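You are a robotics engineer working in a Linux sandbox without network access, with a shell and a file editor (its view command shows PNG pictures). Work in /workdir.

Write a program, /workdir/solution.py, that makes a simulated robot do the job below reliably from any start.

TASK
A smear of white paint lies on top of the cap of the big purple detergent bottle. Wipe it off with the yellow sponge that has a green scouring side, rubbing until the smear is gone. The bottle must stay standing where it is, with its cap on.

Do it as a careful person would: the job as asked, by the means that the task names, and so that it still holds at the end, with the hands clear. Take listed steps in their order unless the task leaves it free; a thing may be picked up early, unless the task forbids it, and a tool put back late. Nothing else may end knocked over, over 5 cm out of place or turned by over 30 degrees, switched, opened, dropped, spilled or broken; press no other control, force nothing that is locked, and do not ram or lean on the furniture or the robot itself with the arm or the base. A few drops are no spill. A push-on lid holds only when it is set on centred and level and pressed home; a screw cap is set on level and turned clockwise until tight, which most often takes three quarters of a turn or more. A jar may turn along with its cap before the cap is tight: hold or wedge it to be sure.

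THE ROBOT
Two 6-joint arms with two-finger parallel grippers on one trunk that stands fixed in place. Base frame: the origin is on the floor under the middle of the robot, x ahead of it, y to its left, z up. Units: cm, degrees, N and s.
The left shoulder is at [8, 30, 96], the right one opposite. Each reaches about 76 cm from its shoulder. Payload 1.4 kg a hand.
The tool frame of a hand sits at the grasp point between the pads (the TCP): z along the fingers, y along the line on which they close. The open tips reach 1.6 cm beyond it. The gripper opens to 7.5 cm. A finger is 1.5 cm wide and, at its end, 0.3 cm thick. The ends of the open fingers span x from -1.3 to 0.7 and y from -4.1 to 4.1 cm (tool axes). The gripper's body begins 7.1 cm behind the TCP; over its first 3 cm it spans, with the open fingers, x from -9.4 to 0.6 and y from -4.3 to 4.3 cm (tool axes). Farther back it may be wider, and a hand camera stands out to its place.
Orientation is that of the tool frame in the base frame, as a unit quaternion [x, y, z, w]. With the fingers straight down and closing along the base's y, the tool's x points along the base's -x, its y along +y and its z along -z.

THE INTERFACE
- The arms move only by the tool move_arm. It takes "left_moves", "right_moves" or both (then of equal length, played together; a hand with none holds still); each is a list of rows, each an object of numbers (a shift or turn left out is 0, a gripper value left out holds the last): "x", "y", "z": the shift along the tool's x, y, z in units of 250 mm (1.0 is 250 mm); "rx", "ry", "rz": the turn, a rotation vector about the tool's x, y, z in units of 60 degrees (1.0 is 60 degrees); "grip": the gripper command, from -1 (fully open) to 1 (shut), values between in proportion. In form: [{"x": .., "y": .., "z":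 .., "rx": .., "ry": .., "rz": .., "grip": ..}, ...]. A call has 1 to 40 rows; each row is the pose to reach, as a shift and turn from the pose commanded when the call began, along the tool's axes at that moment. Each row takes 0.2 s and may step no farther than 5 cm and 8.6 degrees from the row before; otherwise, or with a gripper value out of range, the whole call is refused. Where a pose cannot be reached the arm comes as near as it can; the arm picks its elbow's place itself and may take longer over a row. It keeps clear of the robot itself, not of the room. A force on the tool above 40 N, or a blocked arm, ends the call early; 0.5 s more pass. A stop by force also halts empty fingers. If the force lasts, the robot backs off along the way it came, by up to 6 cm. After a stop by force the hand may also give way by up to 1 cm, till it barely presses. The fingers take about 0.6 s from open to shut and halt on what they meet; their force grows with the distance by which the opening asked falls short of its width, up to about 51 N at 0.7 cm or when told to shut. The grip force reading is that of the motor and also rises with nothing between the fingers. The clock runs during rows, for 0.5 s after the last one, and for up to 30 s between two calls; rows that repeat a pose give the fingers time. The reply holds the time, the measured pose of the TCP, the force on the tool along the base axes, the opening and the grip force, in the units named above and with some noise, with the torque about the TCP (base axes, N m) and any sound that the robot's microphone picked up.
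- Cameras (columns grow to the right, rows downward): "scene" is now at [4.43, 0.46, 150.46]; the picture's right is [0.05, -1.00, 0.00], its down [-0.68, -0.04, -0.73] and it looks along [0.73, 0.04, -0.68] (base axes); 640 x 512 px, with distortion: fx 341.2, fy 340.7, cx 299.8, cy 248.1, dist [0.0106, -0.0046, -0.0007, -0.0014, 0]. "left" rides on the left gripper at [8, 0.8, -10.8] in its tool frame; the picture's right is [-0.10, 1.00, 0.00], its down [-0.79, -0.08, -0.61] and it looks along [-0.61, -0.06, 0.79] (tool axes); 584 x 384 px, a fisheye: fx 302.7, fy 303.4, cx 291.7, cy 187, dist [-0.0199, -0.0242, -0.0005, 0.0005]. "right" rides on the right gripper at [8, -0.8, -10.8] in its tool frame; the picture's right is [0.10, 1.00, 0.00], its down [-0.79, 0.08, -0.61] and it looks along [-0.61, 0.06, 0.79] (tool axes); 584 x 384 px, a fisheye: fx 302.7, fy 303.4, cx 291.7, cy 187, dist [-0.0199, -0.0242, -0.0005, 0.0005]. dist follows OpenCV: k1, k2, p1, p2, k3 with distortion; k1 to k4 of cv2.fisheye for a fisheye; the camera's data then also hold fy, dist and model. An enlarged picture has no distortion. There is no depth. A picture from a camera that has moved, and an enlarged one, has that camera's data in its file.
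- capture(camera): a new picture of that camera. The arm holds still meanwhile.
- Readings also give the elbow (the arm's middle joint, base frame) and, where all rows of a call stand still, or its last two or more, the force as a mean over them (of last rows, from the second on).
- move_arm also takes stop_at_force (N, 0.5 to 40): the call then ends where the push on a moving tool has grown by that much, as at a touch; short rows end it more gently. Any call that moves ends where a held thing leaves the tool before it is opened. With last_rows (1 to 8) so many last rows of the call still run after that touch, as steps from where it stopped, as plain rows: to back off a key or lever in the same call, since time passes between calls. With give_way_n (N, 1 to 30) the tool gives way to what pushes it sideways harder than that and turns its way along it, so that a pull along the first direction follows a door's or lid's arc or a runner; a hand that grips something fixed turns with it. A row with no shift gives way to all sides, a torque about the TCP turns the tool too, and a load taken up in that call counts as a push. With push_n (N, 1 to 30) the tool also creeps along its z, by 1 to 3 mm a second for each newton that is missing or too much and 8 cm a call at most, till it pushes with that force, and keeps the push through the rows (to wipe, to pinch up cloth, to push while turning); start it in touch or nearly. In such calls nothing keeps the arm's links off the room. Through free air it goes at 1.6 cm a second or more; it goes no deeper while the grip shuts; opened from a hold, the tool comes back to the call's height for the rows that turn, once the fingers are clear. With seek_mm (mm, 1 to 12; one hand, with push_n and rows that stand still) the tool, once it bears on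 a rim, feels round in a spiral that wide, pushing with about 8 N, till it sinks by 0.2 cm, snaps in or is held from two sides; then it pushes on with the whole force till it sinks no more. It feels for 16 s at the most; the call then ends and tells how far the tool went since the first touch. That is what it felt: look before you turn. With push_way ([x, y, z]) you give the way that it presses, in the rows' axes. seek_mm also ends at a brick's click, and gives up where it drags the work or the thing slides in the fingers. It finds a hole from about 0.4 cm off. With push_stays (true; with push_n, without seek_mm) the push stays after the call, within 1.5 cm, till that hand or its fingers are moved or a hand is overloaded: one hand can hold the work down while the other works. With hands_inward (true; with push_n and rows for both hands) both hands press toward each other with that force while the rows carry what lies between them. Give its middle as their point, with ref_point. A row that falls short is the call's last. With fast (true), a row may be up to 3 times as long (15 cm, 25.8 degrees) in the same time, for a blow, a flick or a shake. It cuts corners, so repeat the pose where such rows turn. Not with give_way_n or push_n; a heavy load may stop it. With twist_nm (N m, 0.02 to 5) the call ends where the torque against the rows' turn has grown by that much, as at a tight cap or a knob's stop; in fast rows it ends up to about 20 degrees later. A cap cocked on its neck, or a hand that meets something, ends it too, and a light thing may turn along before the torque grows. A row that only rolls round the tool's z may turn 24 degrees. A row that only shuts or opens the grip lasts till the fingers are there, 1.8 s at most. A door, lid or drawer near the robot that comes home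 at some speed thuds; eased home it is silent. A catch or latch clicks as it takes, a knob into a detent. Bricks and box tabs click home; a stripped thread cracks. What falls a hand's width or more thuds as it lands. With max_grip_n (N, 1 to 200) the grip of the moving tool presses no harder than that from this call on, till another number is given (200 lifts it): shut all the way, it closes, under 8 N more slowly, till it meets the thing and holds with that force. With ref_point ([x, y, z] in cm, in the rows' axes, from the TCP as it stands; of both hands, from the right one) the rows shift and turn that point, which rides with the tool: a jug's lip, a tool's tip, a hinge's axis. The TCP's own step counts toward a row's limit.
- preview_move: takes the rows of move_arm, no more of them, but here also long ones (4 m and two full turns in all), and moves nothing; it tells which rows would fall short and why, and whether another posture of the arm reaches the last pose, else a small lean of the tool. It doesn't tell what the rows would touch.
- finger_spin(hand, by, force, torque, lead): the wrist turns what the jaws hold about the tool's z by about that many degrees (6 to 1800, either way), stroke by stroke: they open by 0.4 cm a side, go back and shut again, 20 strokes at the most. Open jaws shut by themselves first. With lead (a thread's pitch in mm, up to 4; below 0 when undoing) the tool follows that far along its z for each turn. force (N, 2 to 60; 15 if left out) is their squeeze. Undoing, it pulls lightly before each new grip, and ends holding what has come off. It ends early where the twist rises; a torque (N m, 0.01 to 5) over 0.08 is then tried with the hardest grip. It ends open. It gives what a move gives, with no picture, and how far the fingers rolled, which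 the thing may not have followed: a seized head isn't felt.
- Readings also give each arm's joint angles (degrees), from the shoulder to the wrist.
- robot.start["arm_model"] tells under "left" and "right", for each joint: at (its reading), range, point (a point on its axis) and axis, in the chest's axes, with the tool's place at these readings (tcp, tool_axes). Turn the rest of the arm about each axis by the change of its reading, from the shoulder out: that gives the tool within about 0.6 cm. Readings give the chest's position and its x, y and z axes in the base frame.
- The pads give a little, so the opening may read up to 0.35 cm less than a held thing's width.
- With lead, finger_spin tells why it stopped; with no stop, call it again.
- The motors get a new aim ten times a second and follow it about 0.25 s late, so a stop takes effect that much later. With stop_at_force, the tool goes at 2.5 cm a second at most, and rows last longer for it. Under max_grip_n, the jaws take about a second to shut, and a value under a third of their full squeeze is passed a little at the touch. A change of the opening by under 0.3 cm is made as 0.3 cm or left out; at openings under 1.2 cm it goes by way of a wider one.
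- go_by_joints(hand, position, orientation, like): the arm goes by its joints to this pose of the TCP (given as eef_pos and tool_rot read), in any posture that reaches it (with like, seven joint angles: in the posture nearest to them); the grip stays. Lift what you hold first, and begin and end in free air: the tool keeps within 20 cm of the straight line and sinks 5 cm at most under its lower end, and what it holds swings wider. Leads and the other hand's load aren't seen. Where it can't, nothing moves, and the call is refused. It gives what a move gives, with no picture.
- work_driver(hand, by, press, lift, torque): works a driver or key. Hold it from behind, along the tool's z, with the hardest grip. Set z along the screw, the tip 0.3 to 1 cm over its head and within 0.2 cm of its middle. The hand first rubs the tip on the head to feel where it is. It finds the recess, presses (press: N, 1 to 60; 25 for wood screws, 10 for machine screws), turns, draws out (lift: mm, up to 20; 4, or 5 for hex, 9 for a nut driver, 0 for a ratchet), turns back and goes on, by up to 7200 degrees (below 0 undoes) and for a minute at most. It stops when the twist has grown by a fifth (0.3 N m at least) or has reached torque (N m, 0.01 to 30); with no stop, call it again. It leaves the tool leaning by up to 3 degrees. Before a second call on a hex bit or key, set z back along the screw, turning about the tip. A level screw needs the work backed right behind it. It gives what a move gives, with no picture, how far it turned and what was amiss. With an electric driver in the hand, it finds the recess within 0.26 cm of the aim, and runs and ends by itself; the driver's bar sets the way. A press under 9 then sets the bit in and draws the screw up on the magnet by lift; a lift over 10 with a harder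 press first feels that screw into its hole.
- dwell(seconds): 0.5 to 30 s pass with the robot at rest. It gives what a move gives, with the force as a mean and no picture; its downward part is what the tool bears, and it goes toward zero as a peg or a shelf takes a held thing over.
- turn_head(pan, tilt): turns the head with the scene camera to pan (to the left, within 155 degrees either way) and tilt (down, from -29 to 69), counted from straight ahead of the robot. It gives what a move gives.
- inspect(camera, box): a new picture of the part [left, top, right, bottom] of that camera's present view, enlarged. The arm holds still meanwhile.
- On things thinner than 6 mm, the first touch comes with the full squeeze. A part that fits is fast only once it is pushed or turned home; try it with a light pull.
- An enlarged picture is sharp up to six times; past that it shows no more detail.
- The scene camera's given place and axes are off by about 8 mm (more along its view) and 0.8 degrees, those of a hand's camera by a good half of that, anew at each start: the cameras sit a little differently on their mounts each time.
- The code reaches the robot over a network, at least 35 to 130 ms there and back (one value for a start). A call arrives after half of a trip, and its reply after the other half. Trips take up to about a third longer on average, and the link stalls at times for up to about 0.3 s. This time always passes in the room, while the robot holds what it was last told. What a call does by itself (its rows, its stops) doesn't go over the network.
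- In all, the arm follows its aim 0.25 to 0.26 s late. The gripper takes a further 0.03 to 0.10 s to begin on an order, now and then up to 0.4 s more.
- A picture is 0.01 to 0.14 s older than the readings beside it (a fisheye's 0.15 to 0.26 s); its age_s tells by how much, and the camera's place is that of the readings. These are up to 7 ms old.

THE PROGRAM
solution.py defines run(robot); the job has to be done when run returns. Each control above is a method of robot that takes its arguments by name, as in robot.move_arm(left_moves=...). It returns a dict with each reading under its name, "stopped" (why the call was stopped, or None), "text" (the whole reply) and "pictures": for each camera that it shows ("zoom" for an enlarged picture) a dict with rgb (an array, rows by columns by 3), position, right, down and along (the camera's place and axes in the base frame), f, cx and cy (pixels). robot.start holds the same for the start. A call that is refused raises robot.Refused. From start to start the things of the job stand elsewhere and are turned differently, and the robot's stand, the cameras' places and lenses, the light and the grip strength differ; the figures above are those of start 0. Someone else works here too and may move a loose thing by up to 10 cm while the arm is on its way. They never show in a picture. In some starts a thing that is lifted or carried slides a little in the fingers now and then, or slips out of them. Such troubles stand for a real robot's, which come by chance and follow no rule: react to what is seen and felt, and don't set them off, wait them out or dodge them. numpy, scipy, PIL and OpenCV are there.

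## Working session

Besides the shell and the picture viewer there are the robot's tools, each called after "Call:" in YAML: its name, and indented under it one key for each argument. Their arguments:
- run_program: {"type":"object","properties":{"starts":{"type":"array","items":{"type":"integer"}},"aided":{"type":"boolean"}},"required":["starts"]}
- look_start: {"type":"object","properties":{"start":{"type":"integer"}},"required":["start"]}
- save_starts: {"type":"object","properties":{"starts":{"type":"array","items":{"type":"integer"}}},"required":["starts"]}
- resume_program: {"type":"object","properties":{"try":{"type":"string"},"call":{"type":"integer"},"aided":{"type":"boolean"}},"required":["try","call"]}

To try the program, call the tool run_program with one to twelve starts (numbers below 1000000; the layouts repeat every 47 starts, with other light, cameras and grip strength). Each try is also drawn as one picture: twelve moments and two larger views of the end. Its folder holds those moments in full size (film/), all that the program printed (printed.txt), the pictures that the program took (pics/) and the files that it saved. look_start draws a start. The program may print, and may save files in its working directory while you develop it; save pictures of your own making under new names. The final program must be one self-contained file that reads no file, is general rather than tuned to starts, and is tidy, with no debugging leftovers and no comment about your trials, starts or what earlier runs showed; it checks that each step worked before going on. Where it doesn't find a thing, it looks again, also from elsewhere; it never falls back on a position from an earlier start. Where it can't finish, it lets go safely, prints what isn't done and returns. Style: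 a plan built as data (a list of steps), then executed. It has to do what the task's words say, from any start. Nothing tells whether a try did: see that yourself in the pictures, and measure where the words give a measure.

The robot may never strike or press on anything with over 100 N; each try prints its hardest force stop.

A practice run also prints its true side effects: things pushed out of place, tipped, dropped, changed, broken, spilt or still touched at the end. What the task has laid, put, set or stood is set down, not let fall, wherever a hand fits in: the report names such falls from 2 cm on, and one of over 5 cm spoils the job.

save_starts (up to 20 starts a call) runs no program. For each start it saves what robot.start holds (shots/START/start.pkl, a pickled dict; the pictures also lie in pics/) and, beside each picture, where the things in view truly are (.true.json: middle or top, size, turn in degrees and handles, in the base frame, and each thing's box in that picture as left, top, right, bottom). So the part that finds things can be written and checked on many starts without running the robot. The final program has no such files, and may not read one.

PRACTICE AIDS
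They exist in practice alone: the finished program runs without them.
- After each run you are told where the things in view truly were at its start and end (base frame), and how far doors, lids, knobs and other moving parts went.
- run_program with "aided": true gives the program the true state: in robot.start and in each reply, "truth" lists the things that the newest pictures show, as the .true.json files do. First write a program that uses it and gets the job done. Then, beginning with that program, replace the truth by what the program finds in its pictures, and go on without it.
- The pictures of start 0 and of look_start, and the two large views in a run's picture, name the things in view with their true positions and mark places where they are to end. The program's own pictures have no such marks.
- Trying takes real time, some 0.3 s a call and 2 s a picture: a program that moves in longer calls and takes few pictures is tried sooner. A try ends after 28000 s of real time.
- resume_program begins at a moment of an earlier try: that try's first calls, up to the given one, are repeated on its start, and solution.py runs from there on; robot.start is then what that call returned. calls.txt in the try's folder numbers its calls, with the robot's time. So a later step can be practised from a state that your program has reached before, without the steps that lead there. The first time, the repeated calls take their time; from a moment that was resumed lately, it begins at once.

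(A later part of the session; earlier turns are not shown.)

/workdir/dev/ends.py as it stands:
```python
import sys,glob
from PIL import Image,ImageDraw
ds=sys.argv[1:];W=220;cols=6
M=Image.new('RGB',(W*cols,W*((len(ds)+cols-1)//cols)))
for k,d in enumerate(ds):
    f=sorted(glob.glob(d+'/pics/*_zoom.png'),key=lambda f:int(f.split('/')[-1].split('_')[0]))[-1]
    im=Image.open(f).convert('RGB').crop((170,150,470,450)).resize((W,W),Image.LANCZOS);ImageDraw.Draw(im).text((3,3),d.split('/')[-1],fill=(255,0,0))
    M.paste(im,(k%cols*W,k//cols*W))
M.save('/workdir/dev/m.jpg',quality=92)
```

View /workdir/dev/m.jpg

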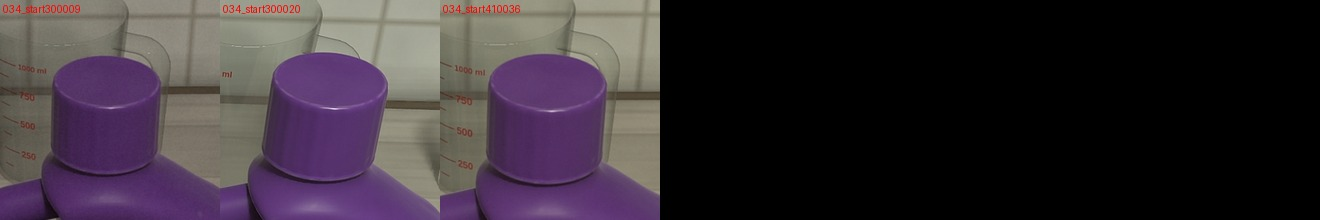

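Call:
run_program:
  starts: [470008,470000,470005,470007,470009,470012,470014,470016,470018,470021,470024,470025]

```text
start 470008: the program ran to its end; ended at 160 s after 106 calls; force stops 0; side effects: none; picture: runs/035_start470008/film.png
truly, at the start (base frame, cm): sponge middle [67.3, 16.4, 91.6]; canvas patch middle [66.7, -27.7, 90.1], its own corners [[74.5, -36.0, 90.7], [75.0, -20.4, 90.1], [59.3, -19.7, 90.2], [58.8, -35.4, 90.1]], 100% lying open; laundry detergent middle [65.0, -5.0, 104.1], turned 90.0 degrees; acrylic paints drawer middle [68.9, -50.5, 70.3], slid to 0.0 (shut 0.0, open 35.0); dye bottle middle [64.0, 18.8, 56.2], turned -92.0 degrees
truly, at the end (base frame, cm): sponge middle [67.0, 16.2, 91.6]; canvas patch middle [66.7, -27.7, 90.1], its own corners [[74.5, -36.0, 90.7], [75.0, -20.4, 90.1], [59.3, -19.7, 90.2], [58.8, -35.4, 90.1]], 100% lying open; laundry detergent middle [64.9, -5.0, 104.1], turned 90.0 degrees; lid middle [64.9, -5.0, 116.6], turned 90.0 degrees
truly, parts that move: acrylic paints drawer slides from 0 (shut) to 350 (open) mm: 0 at the start, 0 to 0 on the way, 0 at the end; small spray bottle trigger turns from 0 (shut) to 20 (open) degrees: -0 at the start, -0 to -0 on the way, -0 at the end; dyes cupboard door turns from 0 (shut) to 100 (open) degrees: 0 at the start, 0 to 0 on the way, 0 at the end
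Done: the cap is clean and the sponge is put back.

start 470000: the program ran to its end; ended at 159 s after 108 calls; force stops 0; side effects: none; picture: runs/035_start470000/film.png
truly, at the start (base frame, cm): sponge middle [53.5, 18.3, 91.6]; canvas patch middle [61.7, -27.7, 90.1], its own corners [[69.5, -36.0, 90.7], [70.0, -20.4, 90.1], [54.3, -19.7, 90.2], [53.8, -35.4, 90.1]], 100% lying open; laundry detergent middle [60.0, -5.0, 104.1], turned 90.0 degrees; acrylic paints drawer middle [63.9, -50.5, 70.3], slid to 0.0 (shut 0.0, open 35.0); dye bottle middle [59.0, 18.8, 56.2], turned -92.0 degrees; mixing dish middle [76.0, 7.0, 91.0], turned 90.0 degrees; lid middle [60.0, -5.0, 116.6], turned 90.0 degrees; teaspoon middle [80.0, -13.0, 90.7], turned 90.0 degrees
truly, at the end (base frame, cm): sponge middle [53.6, 18.0, 91.6]; canvas patch middle [61.7, -27.7, 90.1], its own corners [[69.5, -36.0, 90.7], [70.0, -20.4, 90.1], [54.3, -19.7, 90.2], [53.8, -35.4, 90.1]], 100% lying open; laundry detergent middle [60.0, -5.0, 104.1], turned 90.0 degrees; lid middle [60.0, -5.0, 116.6], turned 90.0 degrees
truly, parts that move: acrylic paints drawer slides from 0 (shut) to 350 (open) mm: 0 at the start, 0 to 0 on the way, 0 at the end; small spray bottle trigger turns from 0 (shut) to 20 (open) degrees: -0 at the start, -0 to -0 on the way, -0 at the end; dyes cupboard door turns from 0 (shut) to 100 (open) degrees: 0 at the start, 0 to 0 on the way, 0 at the end
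Done: the cap is clean and the sponge is put back.

start 470005: the program ran to its end; ended at 135 s after 91 calls; force stops 0; side effects: none; picture: runs/035_start470005/film.png
truly, at the start (base frame, cm): sponge middle [63.4, 10.4, 91.6]; canvas patch middle [66.7, -32.7, 90.1], its own corners [[74.5, -41.0, 90.7], [75.0, -25.4, 90.1], [59.3, -24.7, 90.2], [58.8, -40.4, 90.1]], 100% lying open; laundry detergent middle [65.0, -10.0, 104.1], turned 90.0 degrees; acrylic paints drawer middle [68.9, -55.5, 70.3], slid to 0.0 (shut 0.0, open 35.0); lid middle [65.0, -10.0, 116.6], turned 90.0 degrees; dye bottle middle [64.0, 13.8, 56.2], turned -92.0 degrees
truly, at the end (base frame, cm): sponge middle [63.8, 10.6, 91.6]; canvas patch middle [66.7, -32.7, 90.1], its own corners [[74.5, -41.0, 90.7], [75.0, -25.4, 90.1], [59.3, -24.7, 90.2], [58.8, -40.4, 90.1]], 100% lying open; laundry detergent middle [65.0, -10.0, 104.1], turned 90.0 degrees; lid middle [65.0, -10.0, 116.6], turned 90.0 degrees
truly, parts that move: acrylic paints drawer slides from 0 (shut) to 350 (open) mm: 0 at the start, 0 to 0 on the way, 0 at the end; small spray bottle trigger turns from 0 (shut) to 20 (open) degrees: -0 at the start, -0 to -0 on the way, -0 at the end; dyes cupboard door turns from 0 (shut) to 100 (open) degrees: 0 at the start, 0 to 0 on the way, 0 at the end
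Done: the cap is clean and the sponge is put back.

start 470007: the program ran to its end; ended at 134 s after 93 calls; force stops 0; side effects: none; picture: runs/035_start470007/film.png
truly, at the start (base frame, cm): sponge middle [54.7, 9.8, 91.6]; canvas patch middle [56.7, -32.7, 90.1], its own corners [[64.5, -41.0, 90.7], [65.0, -25.4, 90.1], [49.3, -24.7, 90.2], [48.8, -40.4, 90.1]], 100% lying open; laundry detergent middle [55.0, -10.0, 104.1], turned 90.0 degrees; dye bottle middle [54.0, 13.8, 56.2], turned -92.0 degrees; acrylic paints drawer middle [58.9, -55.5, 70.3], slid to 0.0 (shut 0.0, open 35.0); mixing dish middle [71.0, 2.0, 91.0], turned 90.0 degrees; lid middle [55.0, -10.0, 116.6], turned 90.0 degrees
truly, at the end (base frame, cm): sponge middle [54.9, 9.6, 91.6]; canvas patch middle [56.7, -32.7, 90.1], its own corners [[64.5, -41.0, 90.7], [65.0, -25.4, 90.1], [49.3, -24.7, 90.2], [48.8, -40.4, 90.1]], 100% lying open; laundry detergent middle [55.0, -10.0, 104.1], turned 90.0 degrees; lid middle [55.0, -10.0, 116.6], turned 90.0 degrees
truly, parts that move: acrylic paints drawer slides from 0 (shut) to 350 (open) mm: 0 at the start, 0 to 0 on the way, 0 at the end; small spray bottle trigger turns from 0 (shut) to 20 (open) degrees: -0 at the start, -0 to -0 on the way, -0 at the end; dyes cupboard door turns from 0 (shut) to 100 (open) degrees: 0 at the start, 0 to 0 on the way, 0 at the end
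Done: the cap is clean and the sponge is put back.

start 470009: the program ran to its end; ended at 161 s after 107 calls; force stops 0; side effects: none; picture: runs/035_start470009/film.png
truly, at the start (base frame, cm): sponge middle [62.2, 14.4, 91.6]; canvas patch middle [61.7, -27.7, 90.1], its own corners [[69.5, -36.0, 90.7], [70.0, -20.4, 90.1], [54.3, -19.7, 90.2], [53.8, -35.4, 90.1]], 100% lying open; laundry detergent middle [60.0, -5.0, 104.1], turned 90.0 degrees; acrylic paints drawer middle [63.9, -50.5, 70.3], slid to 0.0 (shut 0.0, open 35.0); dye bottle middle [59.0, 18.8, 56.2], turned -92.0 degrees; mixing dish middle [76.0, 7.0, 91.0], turned 90.0 degrees; lid middle [60.0, -5.0, 116.6], turned 90.0 degrees; teaspoon middle [80.0, -13.0, 90.7], turned 90.0 degrees
truly, at the end (base frame, cm): sponge middle [62.6, 14.7, 91.6]; canvas patch middle [61.7, -27.7, 90.1], its own corners [[69.5, -36.0, 90.7], [70.0, -20.4, 90.1], [54.3, -19.7, 90.2], [53.8, -35.4, 90.1]], 100% lying open; laundry detergent middle [60.0, -5.0, 104.1], turned 90.0 degrees; lid middle [60.0, -5.0, 116.6], turned 90.0 degrees; acrylic paints drawer middle [63.9, -50.5, 70.3], slid to 0.0 (shut 0.0, open 35.0)
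truly, parts that move: acrylic paints drawer slides from 0 (shut) to 350 (open) mm: 0 at the start, 0 to 0 on the way, 0 at the end; small spray bottle trigger turns from 0 (shut) to 20 (open) degrees: -0 at the start, -0 to -0 on the way, -0 at the end; dyes cupboard door turns from 0 (shut) to 100 (open) degrees: 0 at the start, 0 to 0 on the way, 0 at the end
Done: the cap is clean and the sponge is put back.

start 470012: the program ran to its end; ended at 191 s after 134 calls; force stops 0; side effects: none; picture: runs/035_start470012/film.png
truly, at the start (base frame, cm): sponge middle [67.2, 5.9, 91.6]; canvas patch middle [66.7, -32.7, 90.1], its own corners [[74.5, -41.0, 90.7], [75.0, -25.4, 90.1], [59.3, -24.7, 90.2], [58.8, -40.4, 90.1]], 100% lying open; laundry detergent middle [65.0, -10.0, 104.1], turned 90.0 degrees; acrylic paints drawer middle [68.9, -55.5, 70.3], slid to 0.0 (shut 0.0, open 35.0); lid middle [65.0, -10.0, 116.6], turned 90.0 degrees; dye bottle middle [64.0, 13.8, 56.2], turned -92.0 degrees
truly, at the end (base frame, cm): sponge middle [65.8, 6.3, 91.6]; canvas patch middle [66.7, -32.7, 90.1], its own corners [[74.5, -41.0, 90.7], [75.0, -25.4, 90.1], [59.3, -24.7, 90.2], [58.8, -40.4, 90.1]], 100% lying open; laundry detergent middle [65.0, -10.0, 104.1], turned 90.0 degrees; lid middle [65.0, -10.0, 116.6], turned 90.0 degrees
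truly, parts that move: acrylic paints drawer slides from 0 (shut) to 350 (open) mm: 0 at the start, 0 to 0 on the way, 0 at the end; small spray bottle trigger turns from 0 (shut) to 20 (open) degrees: -0 at the start, -0 to -0 on the way, -0 at the end; dyes cupboard door turns from 0 (shut) to 100 (open) degrees: 0 at the start, 0 to 0 on the way, 0 at the end
Done: the cap is clean and the sponge is put back.

start 470014: the program ran to its end; ended at 136 s after 92 calls; force stops 0; side effects: none; picture: runs/035_start470014/film.png
truly, at the start (base frame, cm): sponge middle [52.2, 12.3, 91.6]; canvas patch middle [61.7, -32.7, 90.1], its own corners [[69.5, -41.0, 90.7], [70.0, -25.4, 90.1], [54.3, -24.7, 90.2], [53.8, -40.4, 90.1]], 100% lying open; laundry detergent middle [60.0, -10.0, 104.1], turned 90.0 degrees; acrylic paints drawer middle [63.9, -55.5, 70.3], slid to 0.0 (shut 0.0, open 35.0); lid middle [60.0, -10.0, 116.6], turned 90.0 degrees; dye bottle middle [59.0, 13.8, 56.2], turned -92.0 degrees; teaspoon middle [80.0, -18.0, 90.7], turned 90.0 degrees
truly, at the end (base frame, cm): sponge middle [52.1, 12.5, 91.6]; canvas patch middle [61.7, -32.7, 90.1], its own corners [[69.5, -41.0, 90.7], [70.0, -25.4, 90.1], [54.3, -24.7, 90.2], [53.8, -40.4, 90.1]], 100% lying open; laundry detergent middle [60.0, -10.0, 104.1], turned 90.0 degrees; lid middle [60.0, -10.0, 116.6], turned 90.0 degrees
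truly, parts that move: acrylic paints drawer slides from 0 (shut) to 350 (open) mm: 0 at the start, 0 to 0 on the way, 0 at the end; dyes cupboard door turns from 0 (shut) to 100 (open) degrees: 0 at the start, 0 to 0 on the way, 0 at the end
Done: the cap is clean and the sponge is put back.

start 470016: the program ran to its end; ended at 139 s after 94 calls; force stops 0; side effects: none; picture: runs/035_start470016/film.png
truly, at the start (base frame, cm): sponge middle [48.1, 10.6, 91.6]; canvas patch middle [56.7, -37.7, 90.1], its own corners [[64.5, -46.0, 90.7], [65.0, -30.4, 90.1], [49.3, -29.7, 90.2], [48.8, -45.4, 90.1]], 100% lying open; laundry detergent middle [55.0, -15.0, 104.1], turned 90.0 degrees; lid middle [55.0, -15.0, 116.6], turned 90.0 degrees
truly, at the end (base frame, cm): sponge middle [48.2, 10.5, 91.6]; canvas patch middle [56.7, -37.7, 90.1], its own corners [[64.5, -46.0, 90.7], [65.0, -30.4, 90.1], [49.3, -29.7, 90.2], [48.8, -45.4, 90.1]], 100% lying open; laundry detergent middle [55.0, -15.0, 104.1], turned 90.0 degrees; lid middle [55.0, -15.0, 116.6], turned 90.0 degrees; teaspoon middle [75.0, -23.0, 90.7], turned 90.0 degrees
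truly, parts that move: dyes cupboard door turns from 0 (shut) to 100 (open) degrees: 0 at the start, 0 to 0 on the way, 0 at the end; small spray bottle trigger turns from 0 (shut) to 20 (open) degrees: -0 at the start, -0 to -0 on the way, -0 at the end
Done: the cap is clean and the sponge is put back.

start 470018: the program ran to its end; ended at 140 s after 96 calls; force stops 0; side effects: none; picture: runs/035_start470018/film.png
truly, at the start (base frame, cm): sponge middle [62.8, 7.7, 91.6]; canvas patch middle [61.7, -37.7, 90.1], its own corners [[69.5, -46.0, 90.7], [70.0, -30.4, 90.1], [54.3, -29.7, 90.2], [53.8, -45.4, 90.1]], 100% lying open; laundry detergent middle [60.0, -15.0, 104.1], turned 90.0 degrees; lid middle [60.0, -15.0, 116.6], turned 90.0 degrees; teaspoon middle [80.0, -23.0, 90.7], turned 90.0 degrees; acrylic paints drawer middle [63.9, -60.5, 70.3], slid to 0.0 (shut 0.0, open 35.0); dye bottle middle [59.0, 8.8, 56.2], turned -92.0 degrees
truly, at the end (base frame, cm): sponge middle [63.5, 7.5, 91.6]; canvas patch middle [61.7, -37.7, 90.1], its own corners [[69.5, -46.0, 90.7], [70.0, -30.4, 90.1], [54.3, -29.7, 90.2], [53.8, -45.4, 90.1]], 100% lying open; laundry detergent middle [60.0, -15.0, 104.1], turned 90.0 degrees; lid middle [60.0, -15.0, 116.6], turned 90.0 degrees
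truly, parts that move: acrylic paints drawer slides from 0 (shut) to 350 (open) mm: 0 at the start, 0 to 0 on the way, 0 at the end; small spray bottle trigger turns from 0 (shut) to 20 (open) degrees: -0 at the start, -0 to -0 on the way, -0 at the end; dyes cupboard door turns from 0 (shut) to 100 (open) degrees: 0 at the start, 0 to 0 on the way, 0 at the end
Done: the cap is clean and the sponge is put back.

start 470021: the program ran to its end; ended at 159 s after 107 calls; force stops 0; side effects: none; picture: runs/035_start470021/film.png
truly, at the start (base frame, cm): sponge middle [49.8, 12.5, 91.6]; canvas patch middle [56.7, -32.7, 90.1], its own corners [[64.5, -41.0, 90.7], [65.0, -25.4, 90.1], [49.3, -24.7, 90.2], [48.8, -40.4, 90.1]], 100% lying open; laundry detergent middle [55.0, -10.0, 104.1], turned 90.0 degrees; dye bottle middle [54.0, 13.8, 56.2], turned -92.0 degrees; acrylic paints drawer middle [58.9, -55.5, 70.3], slid to 0.0 (shut 0.0, open 35.0); mixing dish middle [71.0, 2.0, 91.0], turned 90.0 degrees; lid middle [55.0, -10.0, 116.6], turned 90.0 degrees
truly, at the end (base frame, cm): sponge middle [50.0, 12.6, 91.6]; canvas patch middle [56.7, -32.7, 90.1], its own corners [[64.5, -41.0, 90.7], [65.0, -25.4, 90.1], [49.3, -24.7, 90.2], [48.8, -40.4, 90.1]], 100% lying open; laundry detergent middle [55.0, -10.0, 104.1], turned 90.0 degrees; lid middle [55.0, -10.0, 116.6], turned 90.0 degrees; acrylic paints drawer middle [58.9, -55.5, 70.3], slid to 0.0 (shut 0.0, open 35.0)
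truly, parts that move: acrylic paints drawer slides from 0 (shut) to 350 (open) mm: 0 at the start, 0 to 0 on the way, 0 at the end; dyes cupboard door turns from 0 (shut) to 100 (open) degrees: 0 at the start, 0 to 0 on the way, 0 at the end
Done: the cap is clean and the sponge is put back.

start 470024: the program ran to its end; ended at 136 s after 91 calls; force stops 0; side effects: none; picture: runs/035_start470024/film.png
truly, at the start (base frame, cm): sponge middle [58.5, 11.4, 91.6]; canvas patch middle [61.7, -32.7, 90.1], its own corners [[69.5, -41.0, 90.7], [70.0, -25.4, 90.1], [54.3, -24.7, 90.2], [53.8, -40.4, 90.1]], 100% lying open; laundry detergent middle [60.0, -10.0, 104.1], turned 90.0 degrees; acrylic paints drawer middle [63.9, -55.5, 70.3], slid to 0.0 (shut 0.0, open 35.0); lid middle [60.0, -10.0, 116.6], turned 90.0 degrees; dye bottle middle [59.0, 13.8, 56.2], turned -92.0 degrees; teaspoon middle [80.0, -18.0, 90.7], turned 90.0 degrees
truly, at the end (base frame, cm): sponge middle [58.5, 11.4, 91.6]; canvas patch middle [61.7, -32.7, 90.1], its own corners [[69.5, -41.0, 90.7], [70.0, -25.4, 90.1], [54.3, -24.7, 90.2], [53.8, -40.4, 90.1]], 100% lying open; laundry detergent middle [60.0, -10.0, 104.1], turned 90.0 degrees; lid middle [60.0, -10.0, 116.6], turned 90.0 degrees
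truly, parts that move: acrylic paints drawer slides from 0 (shut) to 350 (open) mm: 0 at the start, 0 to 0 on the way, 0 at the end; small spray bottle trigger turns from 0 (shut) to 20 (open) degrees: -0 at the start, -0 to -0 on the way, -0 at the end; dyes cupboard door turns from 0 (shut) to 100 (open) degrees: 0 at the start, 0 to 0 on the way, 0 at the end
Done: the cap is clean and the sponge is put back.

start 470025: the program ran to its end; ended at 136 s after 92 calls; force stops 0; side effects: none; picture: runs/035_start470025/film.png
truly, at the start (base frame, cm): sponge middle [51.3, 11.0, 91.6]; canvas patch middle [61.7, -37.7, 90.1], its own corners [[69.5, -46.0, 90.7], [70.0, -30.4, 90.1], [54.3, -29.7, 90.2], [53.8, -45.4, 90.1]], 100% lying open; laundry detergent middle [60.0, -15.0, 104.1], turned 90.0 degrees; lid middle [60.0, -15.0, 116.6], turned 90.0 degrees; teaspoon middle [80.0, -23.0, 90.7], turned 90.0 degrees; acrylic paints drawer middle [63.9, -60.5, 70.3], slid to 0.0 (shut 0.0, open 35.0); dye bottle middle [59.0, 8.8, 56.2], turned -92.0 degrees
truly, at the end (base frame, cm): sponge middle [51.4, 11.2, 91.6]; canvas patch middle [61.7, -37.7, 90.1], its own corners [[69.5, -46.0, 90.7], [70.0, -30.4, 90.1], [54.3, -29.7, 90.2], [53.8, -45.4, 90.1]], 100% lying open; laundry detergent middle [60.0, -15.0, 104.1], turned 90.0 degrees; lid middle [60.0, -15.0, 116.6], turned 90.0 degrees
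truly, parts that move: acrylic paints drawer slides from 0 (shut) to 350 (open) mm: 0 at the start, 0 to 0 on the way, 0 at the end; small spray bottle trigger turns from 0 (shut) to 20 (open) degrees: -0 at the start, -0 to -0 on the way, -0 at the end; dyes cupboard door turns from 0 (shut) to 100 (open) degrees: 0 at the start, 0 to 0 on the way, 0 at the end
Done: the cap is clean and the sponge is put back.
```

Call:
run_program:
  starts: [470026,470029,470030,470031,470034,470035,470037,470038,470040,470041,470042,470043]

```text
start 470026: the program ran to its end; ended at 153 s after 105 calls; force stops 0; side effects: none; picture: runs/036_start470026/film.png
truly, at the start (base frame, cm): sponge middle [61.9, 13.7, 91.6]; canvas patch middle [61.7, -32.7, 90.1], its own corners [[69.5, -41.0, 90.7], [70.0, -25.4, 90.1], [54.3, -24.7, 90.2], [53.8, -40.4, 90.1]], 100% lying open; laundry detergent middle [60.0, -10.0, 104.1], turned 90.0 degrees; acrylic paints drawer middle [63.9, -55.5, 70.3], slid to 0.0 (shut 0.0, open 35.0); lid middle [60.0, -10.0, 116.6], turned 90.0 degrees; dye bottle middle [59.0, 13.8, 56.2], turned -92.0 degrees; teaspoon middle [80.0, -18.0, 90.7], turned 90.0 degrees
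truly, at the end (base frame, cm): sponge middle [62.1, 14.0, 91.6]; canvas patch middle [61.7, -32.7, 90.1], its own corners [[69.5, -41.0, 90.7], [70.0, -25.4, 90.1], [54.3, -24.7, 90.2], [53.8, -40.4, 90.1]], 100% lying open; laundry detergent middle [60.0, -10.0, 104.1], turned 90.0 degrees; lid middle [60.0, -10.0, 116.6], turned 90.0 degrees
truly, parts that move: acrylic paints drawer slides from 0 (shut) to 350 (open) mm: 0 at the start, 0 to 0 on the way, 0 at the end; small spray bottle trigger turns from 0 (shut) to 20 (open) degrees: -0 at the start, -0 to -0 on the way, -0 at the end; dyes cupboard door turns from 0 (shut) to 100 (open) degrees: 0 at the start, 0 to 0 on the way, 0 at the end
Done: the cap is clean and the sponge is put back.

start 470029: the program ran to its end; ended at 171 s after 119 calls; force stops 0; side effects: none; picture: runs/036_start470029/film.png
truly, at the start (base frame, cm): sponge middle [52.4, 2.9, 91.6]; canvas patch middle [61.7, -37.7, 90.1], its own corners [[69.5, -46.0, 90.7], [70.0, -30.4, 90.1], [54.3, -29.7, 90.2], [53.8, -45.4, 90.1]], 100% lying open; laundry detergent middle [60.0, -15.0, 104.1], turned 90.0 degrees; lid middle [60.0, -15.0, 116.6], turned 90.0 degrees; teaspoon middle [80.0, -23.0, 90.7], turned 90.0 degrees; acrylic paints drawer middle [63.9, -60.5, 70.3], slid to 0.0 (shut 0.0, open 35.0); dye bottle middle [59.0, 8.8, 56.2], turned -92.0 degrees
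truly, at the end (base frame, cm): sponge middle [53.2, 3.4, 91.6]; canvas patch middle [61.7, -37.7, 90.1], its own corners [[69.5, -46.0, 90.7], [70.0, -30.4, 90.1], [54.3, -29.7, 90.2], [53.8, -45.4, 90.1]], 100% lying open; laundry detergent middle [60.0, -15.0, 104.1], turned 90.0 degrees; lid middle [60.0, -15.0, 116.6], turned 90.0 degrees
truly, parts that move: acrylic paints drawer slides from 0 (shut) to 350 (open) mm: 0 at the start, 0 to 0 on the way, 0 at the end; dyes cupboard door turns from 0 (shut) to 100 (open) degrees: 0 at the start, 0 to 0 on the way, 0 at the end
Done: the cap is clean and the sponge is put back.

start 470030: the program ran to its end; ended at 140 s after 93 calls; force stops 0; side effects: none; picture: runs/036_start470030/film.png
truly, at the start (base frame, cm): sponge middle [56.6, 9.8, 91.6]; canvas patch middle [56.7, -37.7, 90.1], its own corners [[64.5, -46.0, 90.7], [65.0, -30.4, 90.1], [49.3, -29.7, 90.2], [48.8, -45.4, 90.1]], 100% lying open; laundry detergent middle [55.0, -15.0, 104.1], turned 90.0 degrees; lid middle [55.0, -15.0, 116.6], turned 90.0 degrees
truly, at the end (base frame, cm): sponge middle [56.5, 9.8, 91.6]; canvas patch middle [56.7, -37.7, 90.1], its own corners [[64.5, -46.0, 90.7], [65.0, -30.4, 90.1], [49.3, -29.7, 90.2], [48.8, -45.4, 90.1]], 100% lying open; laundry detergent middle [55.0, -15.0, 104.1], turned 90.0 degrees; lid middle [55.0, -15.0, 116.6], turned 90.0 degrees; teaspoon middle [75.0, -23.0, 90.7], turned 90.0 degrees; acrylic paints drawer middle [58.9, -60.5, 70.3], slid to 0.0 (shut 0.0, open 35.0)
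truly, parts that move: small spray bottle trigger turns from 0 (shut) to 20 (open) degrees: -0 at the start, -0 to -0 on the way, -0 at the end; dyes cupboard door turns from 0 (shut) to 100 (open) degrees: 0 at the start, 0 to 0 on the way, 0 at the end; acrylic paints drawer slides from 0 (shut) to 350 (open) mm: 0 at the start, 0 to 0 on the way, 0 at the end
Done: the cap is clean and the sponge is put back.

start 470031: the program ran to its end; ended at 138 s after 89 calls; force stops 0; side effects: none; picture: runs/036_start470031/film.png
truly, at the start (base frame, cm): sponge middle [55.9, 9.1, 91.6]; canvas patch middle [61.7, -32.7, 90.1], its own corners [[69.5, -41.0, 90.7], [70.0, -25.4, 90.1], [54.3, -24.7, 90.2], [53.8, -40.4, 90.1]], 100% lying open; laundry detergent middle [60.0, -10.0, 104.1], turned 90.0 degrees; acrylic paints drawer middle [63.9, -55.5, 70.3], slid to 0.0 (shut 0.0, open 35.0); lid middle [60.0, -10.0, 116.6], turned 90.0 degrees; dye bottle middle [59.0, 13.8, 56.2], turned -92.0 degrees; teaspoon middle [80.0, -18.0, 90.7], turned 90.0 degrees
truly, at the end (base frame, cm): sponge middle [53.5, 9.3, 91.6]; canvas patch middle [61.7, -32.7, 90.1], its own corners [[69.5, -41.0, 90.7], [70.0, -25.4, 90.1], [54.3, -24.7, 90.2], [53.8, -40.4, 90.1]], 100% lying open; laundry detergent middle [60.0, -10.0, 104.1], turned 90.0 degrees; lid middle [60.0, -10.0, 116.6], turned 90.0 degrees
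truly, parts that move: acrylic paints drawer slides from 0 (shut) to 350 (open) mm: 0 at the start, 0 to 0 on the way, 0 at the end; small spray bottle trigger turns from 0 (shut) to 20 (open) degrees: -0 at the start, -0 to -0 on the way, -0 at the end; dyes cupboard door turns from 0 (shut) to 100 (open) degrees: 0 at the start, 0 to 0 on the way, 0 at the end
Done: the cap is clean and the sponge is put back.

start 470034: the program ran to its end; ended at 141 s after 92 calls; force stops 0; side effects: none; picture: runs/036_start470034/film.png
truly, at the start (base frame, cm): sponge middle [50.3, 10.3, 91.6]; canvas patch middle [61.7, -37.7, 90.1], its own corners [[69.5, -46.0, 90.7], [70.0, -30.4, 90.1], [54.3, -29.7, 90.2], [53.8, -45.4, 90.1]], 100% lying open; laundry detergent middle [60.0, -15.0, 104.1], turned 90.0 degrees; lid middle [60.0, -15.0, 116.6], turned 90.0 degrees; teaspoon middle [80.0, -23.0, 90.7], turned 90.0 degrees; acrylic paints drawer middle [63.9, -60.5, 70.3], slid to 0.0 (shut 0.0, open 35.0); dye bottle middle [59.0, 8.8, 56.2], turned -92.0 degrees
truly, at the end (base frame, cm): sponge middle [49.7, 10.3, 91.6]; canvas patch middle [61.7, -37.7, 90.1], its own corners [[69.5, -46.0, 90.7], [70.0, -30.4, 90.1], [54.3, -29.7, 90.2], [53.8, -45.4, 90.1]], 100% lying open; laundry detergent middle [60.0, -15.0, 104.1], turned 90.0 degrees; lid middle [60.0, -15.0, 116.6], turned 90.0 degrees
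truly, parts that move: acrylic paints drawer slides from 0 (shut) to 350 (open) mm: 0 at the start, 0 to 0 on the way, 0 at the end; dyes cupboard door turns from 0 (shut) to 100 (open) degrees: 0 at the start, 0 to 0 on the way, 0 at the end
Done: the cap is clean and the sponge is put back.

start 470035: the program ran to its end; ended at 163 s after 105 calls; force stops 0; side effects: none; picture: runs/036_start470035/film.png
truly, at the start (base frame, cm): sponge middle [68.8, 14.9, 91.6]; canvas patch middle [66.7, -32.7, 90.1], its own corners [[74.5, -41.0, 90.7], [75.0, -25.4, 90.1], [59.3, -24.7, 90.2], [58.8, -40.4, 90.1]], 100% lying open; laundry detergent middle [65.0, -10.0, 104.1], turned 90.0 degrees; acrylic paints drawer middle [68.9, -55.5, 70.3], slid to 0.0 (shut 0.0, open 35.0); lid middle [65.0, -10.0, 116.6], turned 90.0 degrees; dye bottle middle [64.0, 13.8, 56.2], turned -92.0 degrees
truly, at the end (base frame, cm): sponge middle [66.2, 16.2, 91.6]; canvas patch middle [66.7, -32.7, 90.1], its own corners [[74.5, -41.0, 90.7], [75.0, -25.4, 90.1], [59.3, -24.7, 90.2], [58.8, -40.4, 90.1]], 100% lying open; laundry detergent middle [65.1, -10.0, 104.1], turned 90.0 degrees; lid middle [65.1, -10.0, 116.6], turned 90.0 degrees
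truly, parts that move: acrylic paints drawer slides from 0 (shut) to 350 (open) mm: 0 at the start, 0 to 0 on the way, 0 at the end; small spray bottle trigger turns from 0 (shut) to 20 (open) degrees: -0 at the start, -0 to -0 on the way, -0 at the end; dyes cupboard door turns from 0 (shut) to 100 (open) degrees: 0 at the start, 0 to 0 on the way, 0 at the end
Done: the cap is clean and the sponge is put back.

start 470037: the program ran to its end; ended at 118 s after 75 calls; force stops 0; side effects: none; picture: runs/036_start470037/film.png
truly, at the start (base frame, cm): sponge middle [53.6, 5.4, 91.6]; canvas patch middle [61.7, -32.7, 90.1], its own corners [[69.5, -41.0, 90.7], [70.0, -25.4, 90.1], [54.3, -24.7, 90.2], [53.8, -40.4, 90.1]], 100% lying open; laundry detergent middle [60.0, -10.0, 104.1], turned 90.0 degrees; acrylic paints drawer middle [63.9, -55.5, 70.3], slid to 0.0 (shut 0.0, open 35.0); lid middle [60.0, -10.0, 116.6], turned 90.0 degrees; dye bottle middle [59.0, 13.8, 56.2], turned -92.0 degrees; teaspoon middle [80.0, -18.0, 90.7], turned 90.0 degrees
truly, at the end (base frame, cm): sponge middle [52.9, 6.8, 91.6]; canvas patch middle [61.7, -32.7, 90.1], its own corners [[69.5, -41.0, 90.7], [70.0, -25.4, 90.1], [54.3, -24.7, 90.2], [53.8, -40.4, 90.1]], 100% lying open; laundry detergent middle [60.0, -10.0, 104.1], turned 90.0 degrees; lid middle [60.0, -10.0, 116.6], turned 90.0 degrees
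truly, parts that move: acrylic paints drawer slides from 0 (shut) to 350 (open) mm: 0 at the start, 0 to 0 on the way, 0 at the end; dyes cupboard door turns from 0 (shut) to 100 (open) degrees: 0 at the start, 0 to 0 on the way, 0 at the end; small spray bottle trigger turns from 0 (shut) to 20 (open) degrees: -0 at the start, -0 to -0 on the way, -0 at the end
Done: the cap is clean and the sponge is put back.

start 470038: the program ran to its end; ended at 145 s after 92 calls; force stops 0; side effects: none; picture: runs/036_start470038/film.png
truly, at the start (base frame, cm): sponge middle [57.9, 15.1, 91.6]; canvas patch middle [61.7, -27.7, 90.1], its own corners [[69.5, -36.0, 90.7], [70.0, -20.4, 90.1], [54.3, -19.7, 90.2], [53.8, -35.4, 90.1]], 100% lying open; laundry detergent middle [60.0, -5.0, 104.1], turned 90.0 degrees; acrylic paints drawer middle [63.9, -50.5, 70.3], slid to 0.0 (shut 0.0, open 35.0); dye bottle middle [59.0, 18.8, 56.2], turned -92.0 degrees; lid middle [60.0, -5.0, 116.6], turned 90.0 degrees; mixing dish middle [76.0, 7.0, 91.0], turned 90.0 degrees; teaspoon middle [80.0, -13.0, 90.7], turned 90.0 degrees
truly, at the end (base frame, cm): sponge middle [58.7, 15.1, 91.6]; canvas patch middle [61.7, -27.7, 90.1], its own corners [[69.5, -36.0, 90.7], [70.0, -20.4, 90.1], [54.3, -19.7, 90.2], [53.8, -35.4, 90.1]], 100% lying open; laundry detergent middle [60.0, -5.0, 104.1], turned 90.0 degrees; lid middle [60.0, -5.0, 116.6], turned 90.0 degrees
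truly, parts that move: acrylic paints drawer slides from 0 (shut) to 350 (open) mm: 0 at the start, 0 to 0 on the way, 0 at the end; small spray bottle trigger turns from 0 (shut) to 20 (open) degrees: -0 at the start, -0 to -0 on the way, -0 at the end; dyes cupboard door turns from 0 (shut) to 100 (open) degrees: 0 at the start, 0 to 0 on the way, 0 at the end
Done: the cap is clean and the sponge is put back.

start 470040: the program ran to its end; ended at 137 s after 91 calls; force stops 0; side effects: none; picture: runs/036_start470040/film.png
truly, at the start (base frame, cm): sponge middle [55.6, 4.3, 91.6]; canvas patch middle [66.7, -37.7, 90.1], its own corners [[74.5, -46.0, 90.7], [75.0, -30.4, 90.1], [59.3, -29.7, 90.2], [58.8, -45.4, 90.1]], 100% lying open; laundry detergent middle [65.0, -15.0, 104.1], turned 90.0 degrees; lid middle [65.0, -15.0, 116.6], turned 90.0 degrees
truly, at the end (base frame, cm): sponge middle [54.9, 4.7, 91.6]; canvas patch middle [66.7, -37.7, 90.1], its own corners [[74.5, -46.0, 90.7], [75.0, -30.4, 90.1], [59.3, -29.7, 90.2], [58.8, -45.4, 90.1]], 100% lying open; laundry detergent middle [65.0, -15.0, 104.1], turned 90.0 degrees; lid middle [65.0, -15.0, 116.6], turned 90.0 degrees
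truly, parts that move: dyes cupboard door turns from 0 (shut) to 100 (open) degrees: 0 at the start, 0 to 0 on the way, 0 at the end; small spray bottle trigger turns from 0 (shut) to 20 (open) degrees: -0 at the start, -0 to -0 on the way, -0 at the end
Done: the cap is clean and the sponge is put back.

start 470041: the program ran to its end; ended at 136 s after 92 calls; force stops 0; side effects: none; picture: runs/036_start470041/film.png
truly, at the start (base frame, cm): sponge middle [51.4, 14.1, 91.6]; canvas patch middle [56.7, -32.7, 90.1], its own corners [[64.5, -41.0, 90.7], [65.0, -25.4, 90.1], [49.3, -24.7, 90.2], [48.8, -40.4, 90.1]], 100% lying open; laundry detergent middle [55.0, -10.0, 104.1], turned 90.0 degrees; dye bottle middle [54.0, 13.8, 56.2], turned -92.0 degrees; acrylic paints drawer middle [58.9, -55.5, 70.3], slid to 0.0 (shut 0.0, open 35.0); mixing dish middle [71.0, 2.0, 91.0], turned 90.0 degrees; lid middle [55.0, -10.0, 116.6], turned 90.0 degrees
truly, at the end (base frame, cm): sponge middle [52.1, 15.1, 91.6]; canvas patch middle [56.7, -32.7, 90.1], its own corners [[64.5, -41.0, 90.7], [65.0, -25.4, 90.1], [49.3, -24.7, 90.2], [48.8, -40.4, 90.1]], 100% lying open; laundry detergent middle [55.0, -10.0, 104.1], turned 90.0 degrees; lid middle [55.0, -10.0, 116.6], turned 90.0 degrees; acrylic paints drawer middle [58.9, -55.5, 70.3], slid to 0.0 (shut 0.0, open 35.0); teaspoon middle [75.0, -18.0, 90.7], turned 90.0 degrees
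truly, parts that move: acrylic paints drawer slides from 0 (shut) to 350 (open) mm: 0 at the start, 0 to 0 on the way, 0 at the end; small spray bottle trigger turns from 0 (shut) to 20 (open) degrees: -0 at the start, -0 to -0 on the way, -0 at the end; dyes cupboard door turns from 0 (shut) to 100 (open) degrees: 0 at the start, 0 to 0 on the way, 0 at the end
Done: the cap is clean and the sponge is put back.

start 470042: the program ran to its end; ended at 146 s after 92 calls; force stops 0; side effects: none; picture: runs/036_start470042/film.png
truly, at the start (base frame, cm): sponge middle [60.9, 9.7, 91.6]; canvas patch middle [61.7, -32.7, 90.1], its own corners [[69.5, -41.0, 90.7], [70.0, -25.4, 90.1], [54.3, -24.7, 90.2], [53.8, -40.4, 90.1]], 100% lying open; laundry detergent middle [60.0, -10.0, 104.1], turned 90.0 degrees; acrylic paints drawer middle [63.9, -55.5, 70.3], slid to 0.0 (shut 0.0, open 35.0); lid middle [60.0, -10.0, 116.6], turned 90.0 degrees; dye bottle middle [59.0, 13.8, 56.2], turned -92.0 degrees; teaspoon middle [80.0, -18.0, 90.7], turned 90.0 degrees
truly, at the end (base frame, cm): sponge middle [60.7, 9.1, 91.6]; canvas patch middle [61.7, -32.7, 90.1], its own corners [[69.5, -41.0, 90.7], [70.0, -25.4, 90.1], [54.3, -24.7, 90.2], [53.8, -40.4, 90.1]], 100% lying open; laundry detergent middle [60.0, -10.0, 104.1], turned 90.0 degrees; lid middle [60.0, -10.0, 116.6], turned 90.0 degrees
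truly, parts that move: acrylic paints drawer slides from 0 (shut) to 350 (open) mm: 0 at the start, 0 to 0 on the way, 0 at the end; small spray bottle trigger turns from 0 (shut) to 20 (open) degrees: -0 at the start, -0 to -0 on the way, -0 at the end; dyes cupboard door turns from 0 (shut) to 100 (open) degrees: 0 at the start, 0 to 0 on the way, 0 at the end
Done: the cap is clean and the sponge is put back.

start 470043: the program ran to its end; ended at 177 s after 119 calls; force stops 0; side effects: none; picture: runs/036_start470043/film.png
truly, at the start (base frame, cm): sponge middle [46.1, 10.8, 91.6]; canvas patch middle [56.7, -32.7, 90.1], its own corners [[64.5, -41.0, 90.7], [65.0, -25.4, 90.1], [49.3, -24.7, 90.2], [48.8, -40.4, 90.1]], 100% lying open; laundry detergent middle [55.0, -10.0, 104.1], turned 90.0 degrees; dye bottle middle [54.0, 13.8, 56.2], turned -92.0 degrees; acrylic paints drawer middle [58.9, -55.5, 70.3], slid to 0.0 (shut 0.0, open 35.0); mixing dish middle [71.0, 2.0, 91.0], turned 90.0 degrees; lid middle [55.0, -10.0, 116.6], turned 90.0 degrees
truly, at the end (base frame, cm): sponge middle [46.2, 10.5, 91.6]; canvas patch middle [56.7, -32.7, 90.1], its own corners [[64.5, -41.0, 90.7], [65.0, -25.4, 90.1], [49.3, -24.7, 90.2], [48.8, -40.4, 90.1]], 100% lying open; laundry detergent middle [55.0, -10.0, 104.1], turned 90.0 degrees; lid middle [55.0, -10.0, 116.6], turned 90.0 degrees; acrylic paints drawer middle [58.9, -55.5, 70.3], slid to 0.0 (shut 0.0, open 35.0); teaspoon middle [75.0, -18.0, 90.7], turned 90.0 degrees
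truly, parts that move: acrylic paints drawer slides from 0 (shut) to 350 (open) mm: 0 at the start, 0 to 0 on the way, 0 at the end; dyes cupboard door turns from 0 (shut) to 100 (open) degrees: 0 at the start, 0 to 0 on the way, 0 at the end
Done: the cap is clean and the sponge is put back.
```

```bash
cd /workdir/runs; python3 ../dev/ends.py 035_* 036_*; cat 035_*/printed.txt 036_*/printed.txt | sort | uniq -c; cmp 036_start470043/solution.py ../solution.py && echo same; grep -n "_log\|_Spy\|injected\|truth\|open(" ../solution.py; grep -n "#" ../solution.py
```

```text
     24 Done: the cap is clean and the sponge is put back.
same
19:# Sizes of the things.
26:# The arms: link lengths, joint ranges, and the outline of an open finger in the tool frame.
30:SPARE_REACH = 0.7       # a straighter arm reads forces that are not there
35:GRIP_WIDTH = 4.5        # a harder squeeze folds the sponge
47:# ---------------------------------------------------------------- geometry
93:# ---------------------------------------------------------------- pictures
237:# ---------------------------------------------------------------- finding the things
448:# ---------------------------------------------------------------- the arms
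624:# ---------------------------------------------------------------- the job
631:LEVEL = 5.0             # the right hand's pitch while it has the sponge
633:FIRST_LOOK, NEXT_LOOK = 4.0, 1.8    # a hand that finds a thing farther off than this finds it moved
634:OVAL = np.array([1.3, 2.4, 0.0])    # the widest stroke is short across the bottle, which rocks that way
635:SMALL_OVALS_FIRST = (0.25, 0.25, 0.3, 0.3, 0.4, 0.5, 0.6, 0.7, 0.8, 0.9, 1)   # wide ones would push wet paint off
638:CLEAN = 0.003           # share of the cap's top that may still look pale
640:# Two spread fingertips can turn the sponge; a hand rolled on its side reaches farther but only pulls.
677:    # Looking with the head camera.
731:    # Moving the sponge about with the left hand.
826:    # Carrying the sponge with the right hand.
890:    # The steps.
994:# After trouble the plan goes on from again_from. Once a step is given up, only those marked anyway still run.
```

View /workdir/dev/m.jpg

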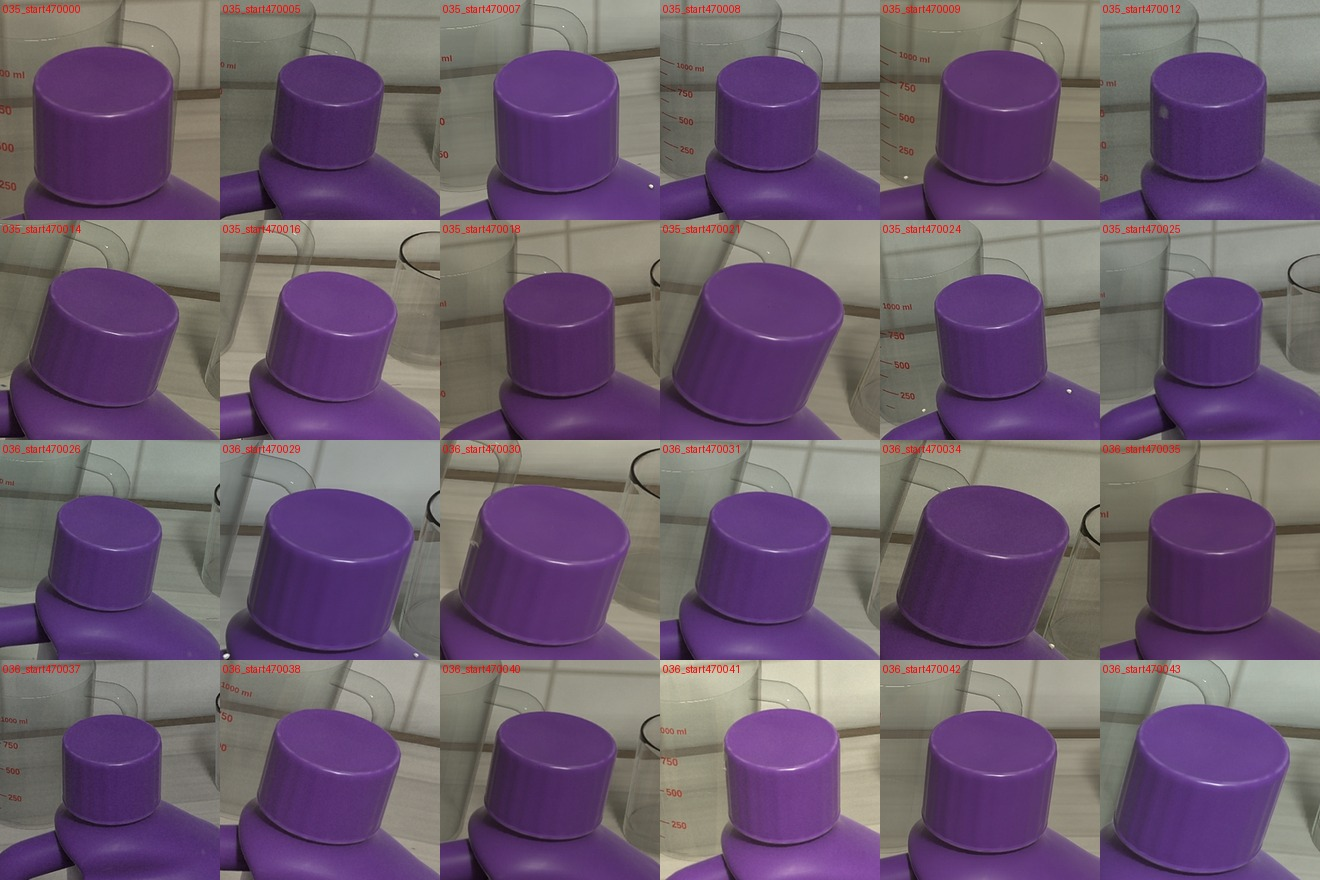

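View /workdir/runs/036_start470035/film.png

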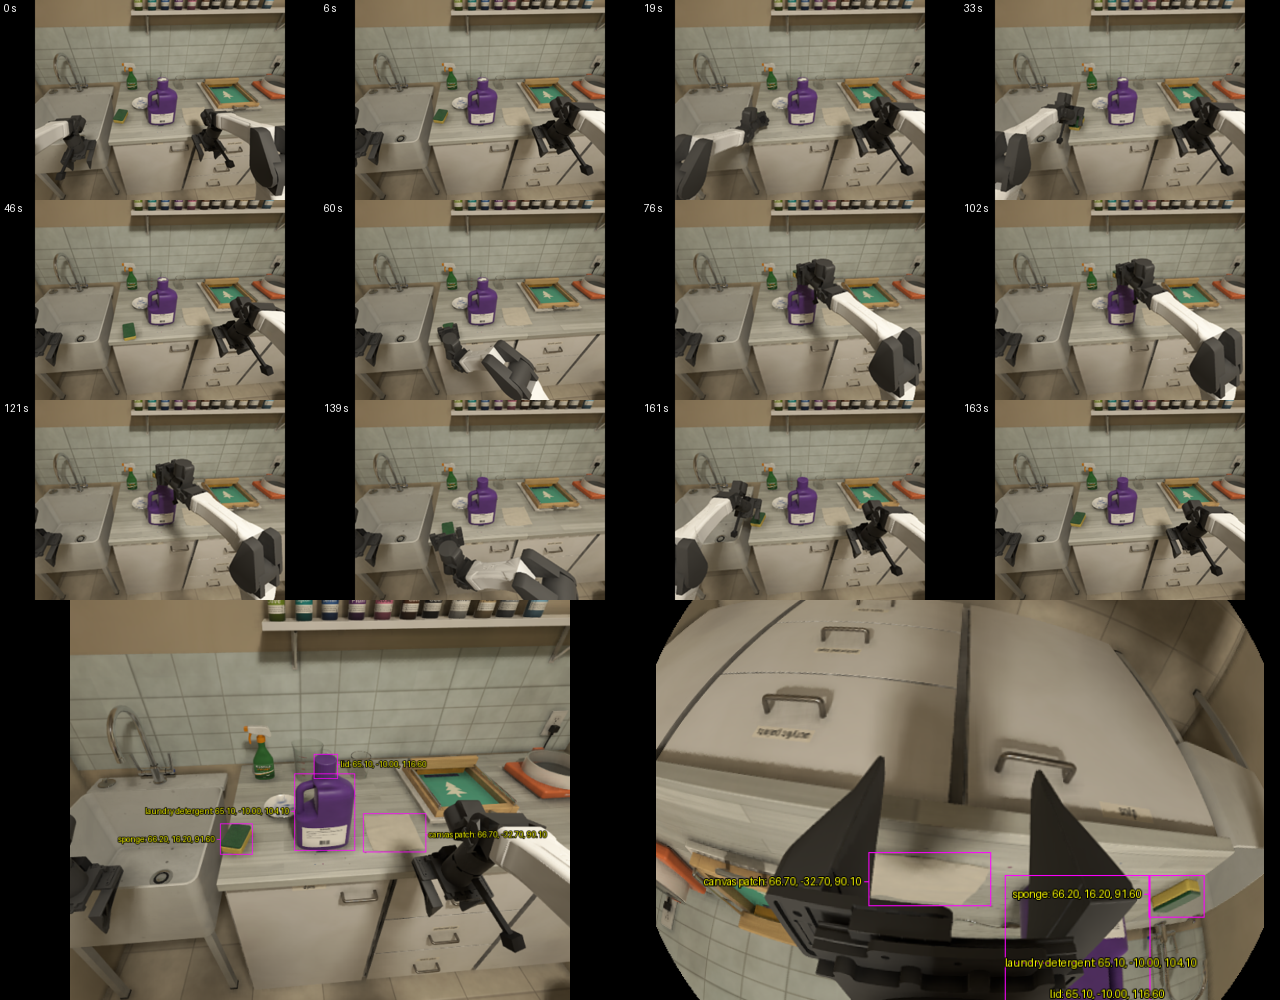

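```bash
cd /workdir/runs; python3 - <<'E'
import glob
from PIL import Image,ImageDraw
for tag in ('035','036'):
    ds=sorted(glob.glob(tag+'_*'));W=400;cols=4
    M=Image.new('RGB',(W*cols,320*3))
    for k,d in enumerate(ds):
        f=sorted(glob.glob(d+'/pics/*_zoom.png'),key=lambda f:int(f.split('/')[-1].split('_')[0]))[-1]
        im=Image.open(f).convert('RGB'); w,h=im.size
        im=im.crop((90,h-368,550,h)).resize((W,320),Image.LANCZOS);ImageDraw.Draw(im).text((3,3),d,fill=(255,0,0))
        M.paste(im,(k%cols*W,k//cols*320))
    M.save(f'/workdir/dev/e{tag}.jpg',quality=92)
E
```

```text
(no output)
```

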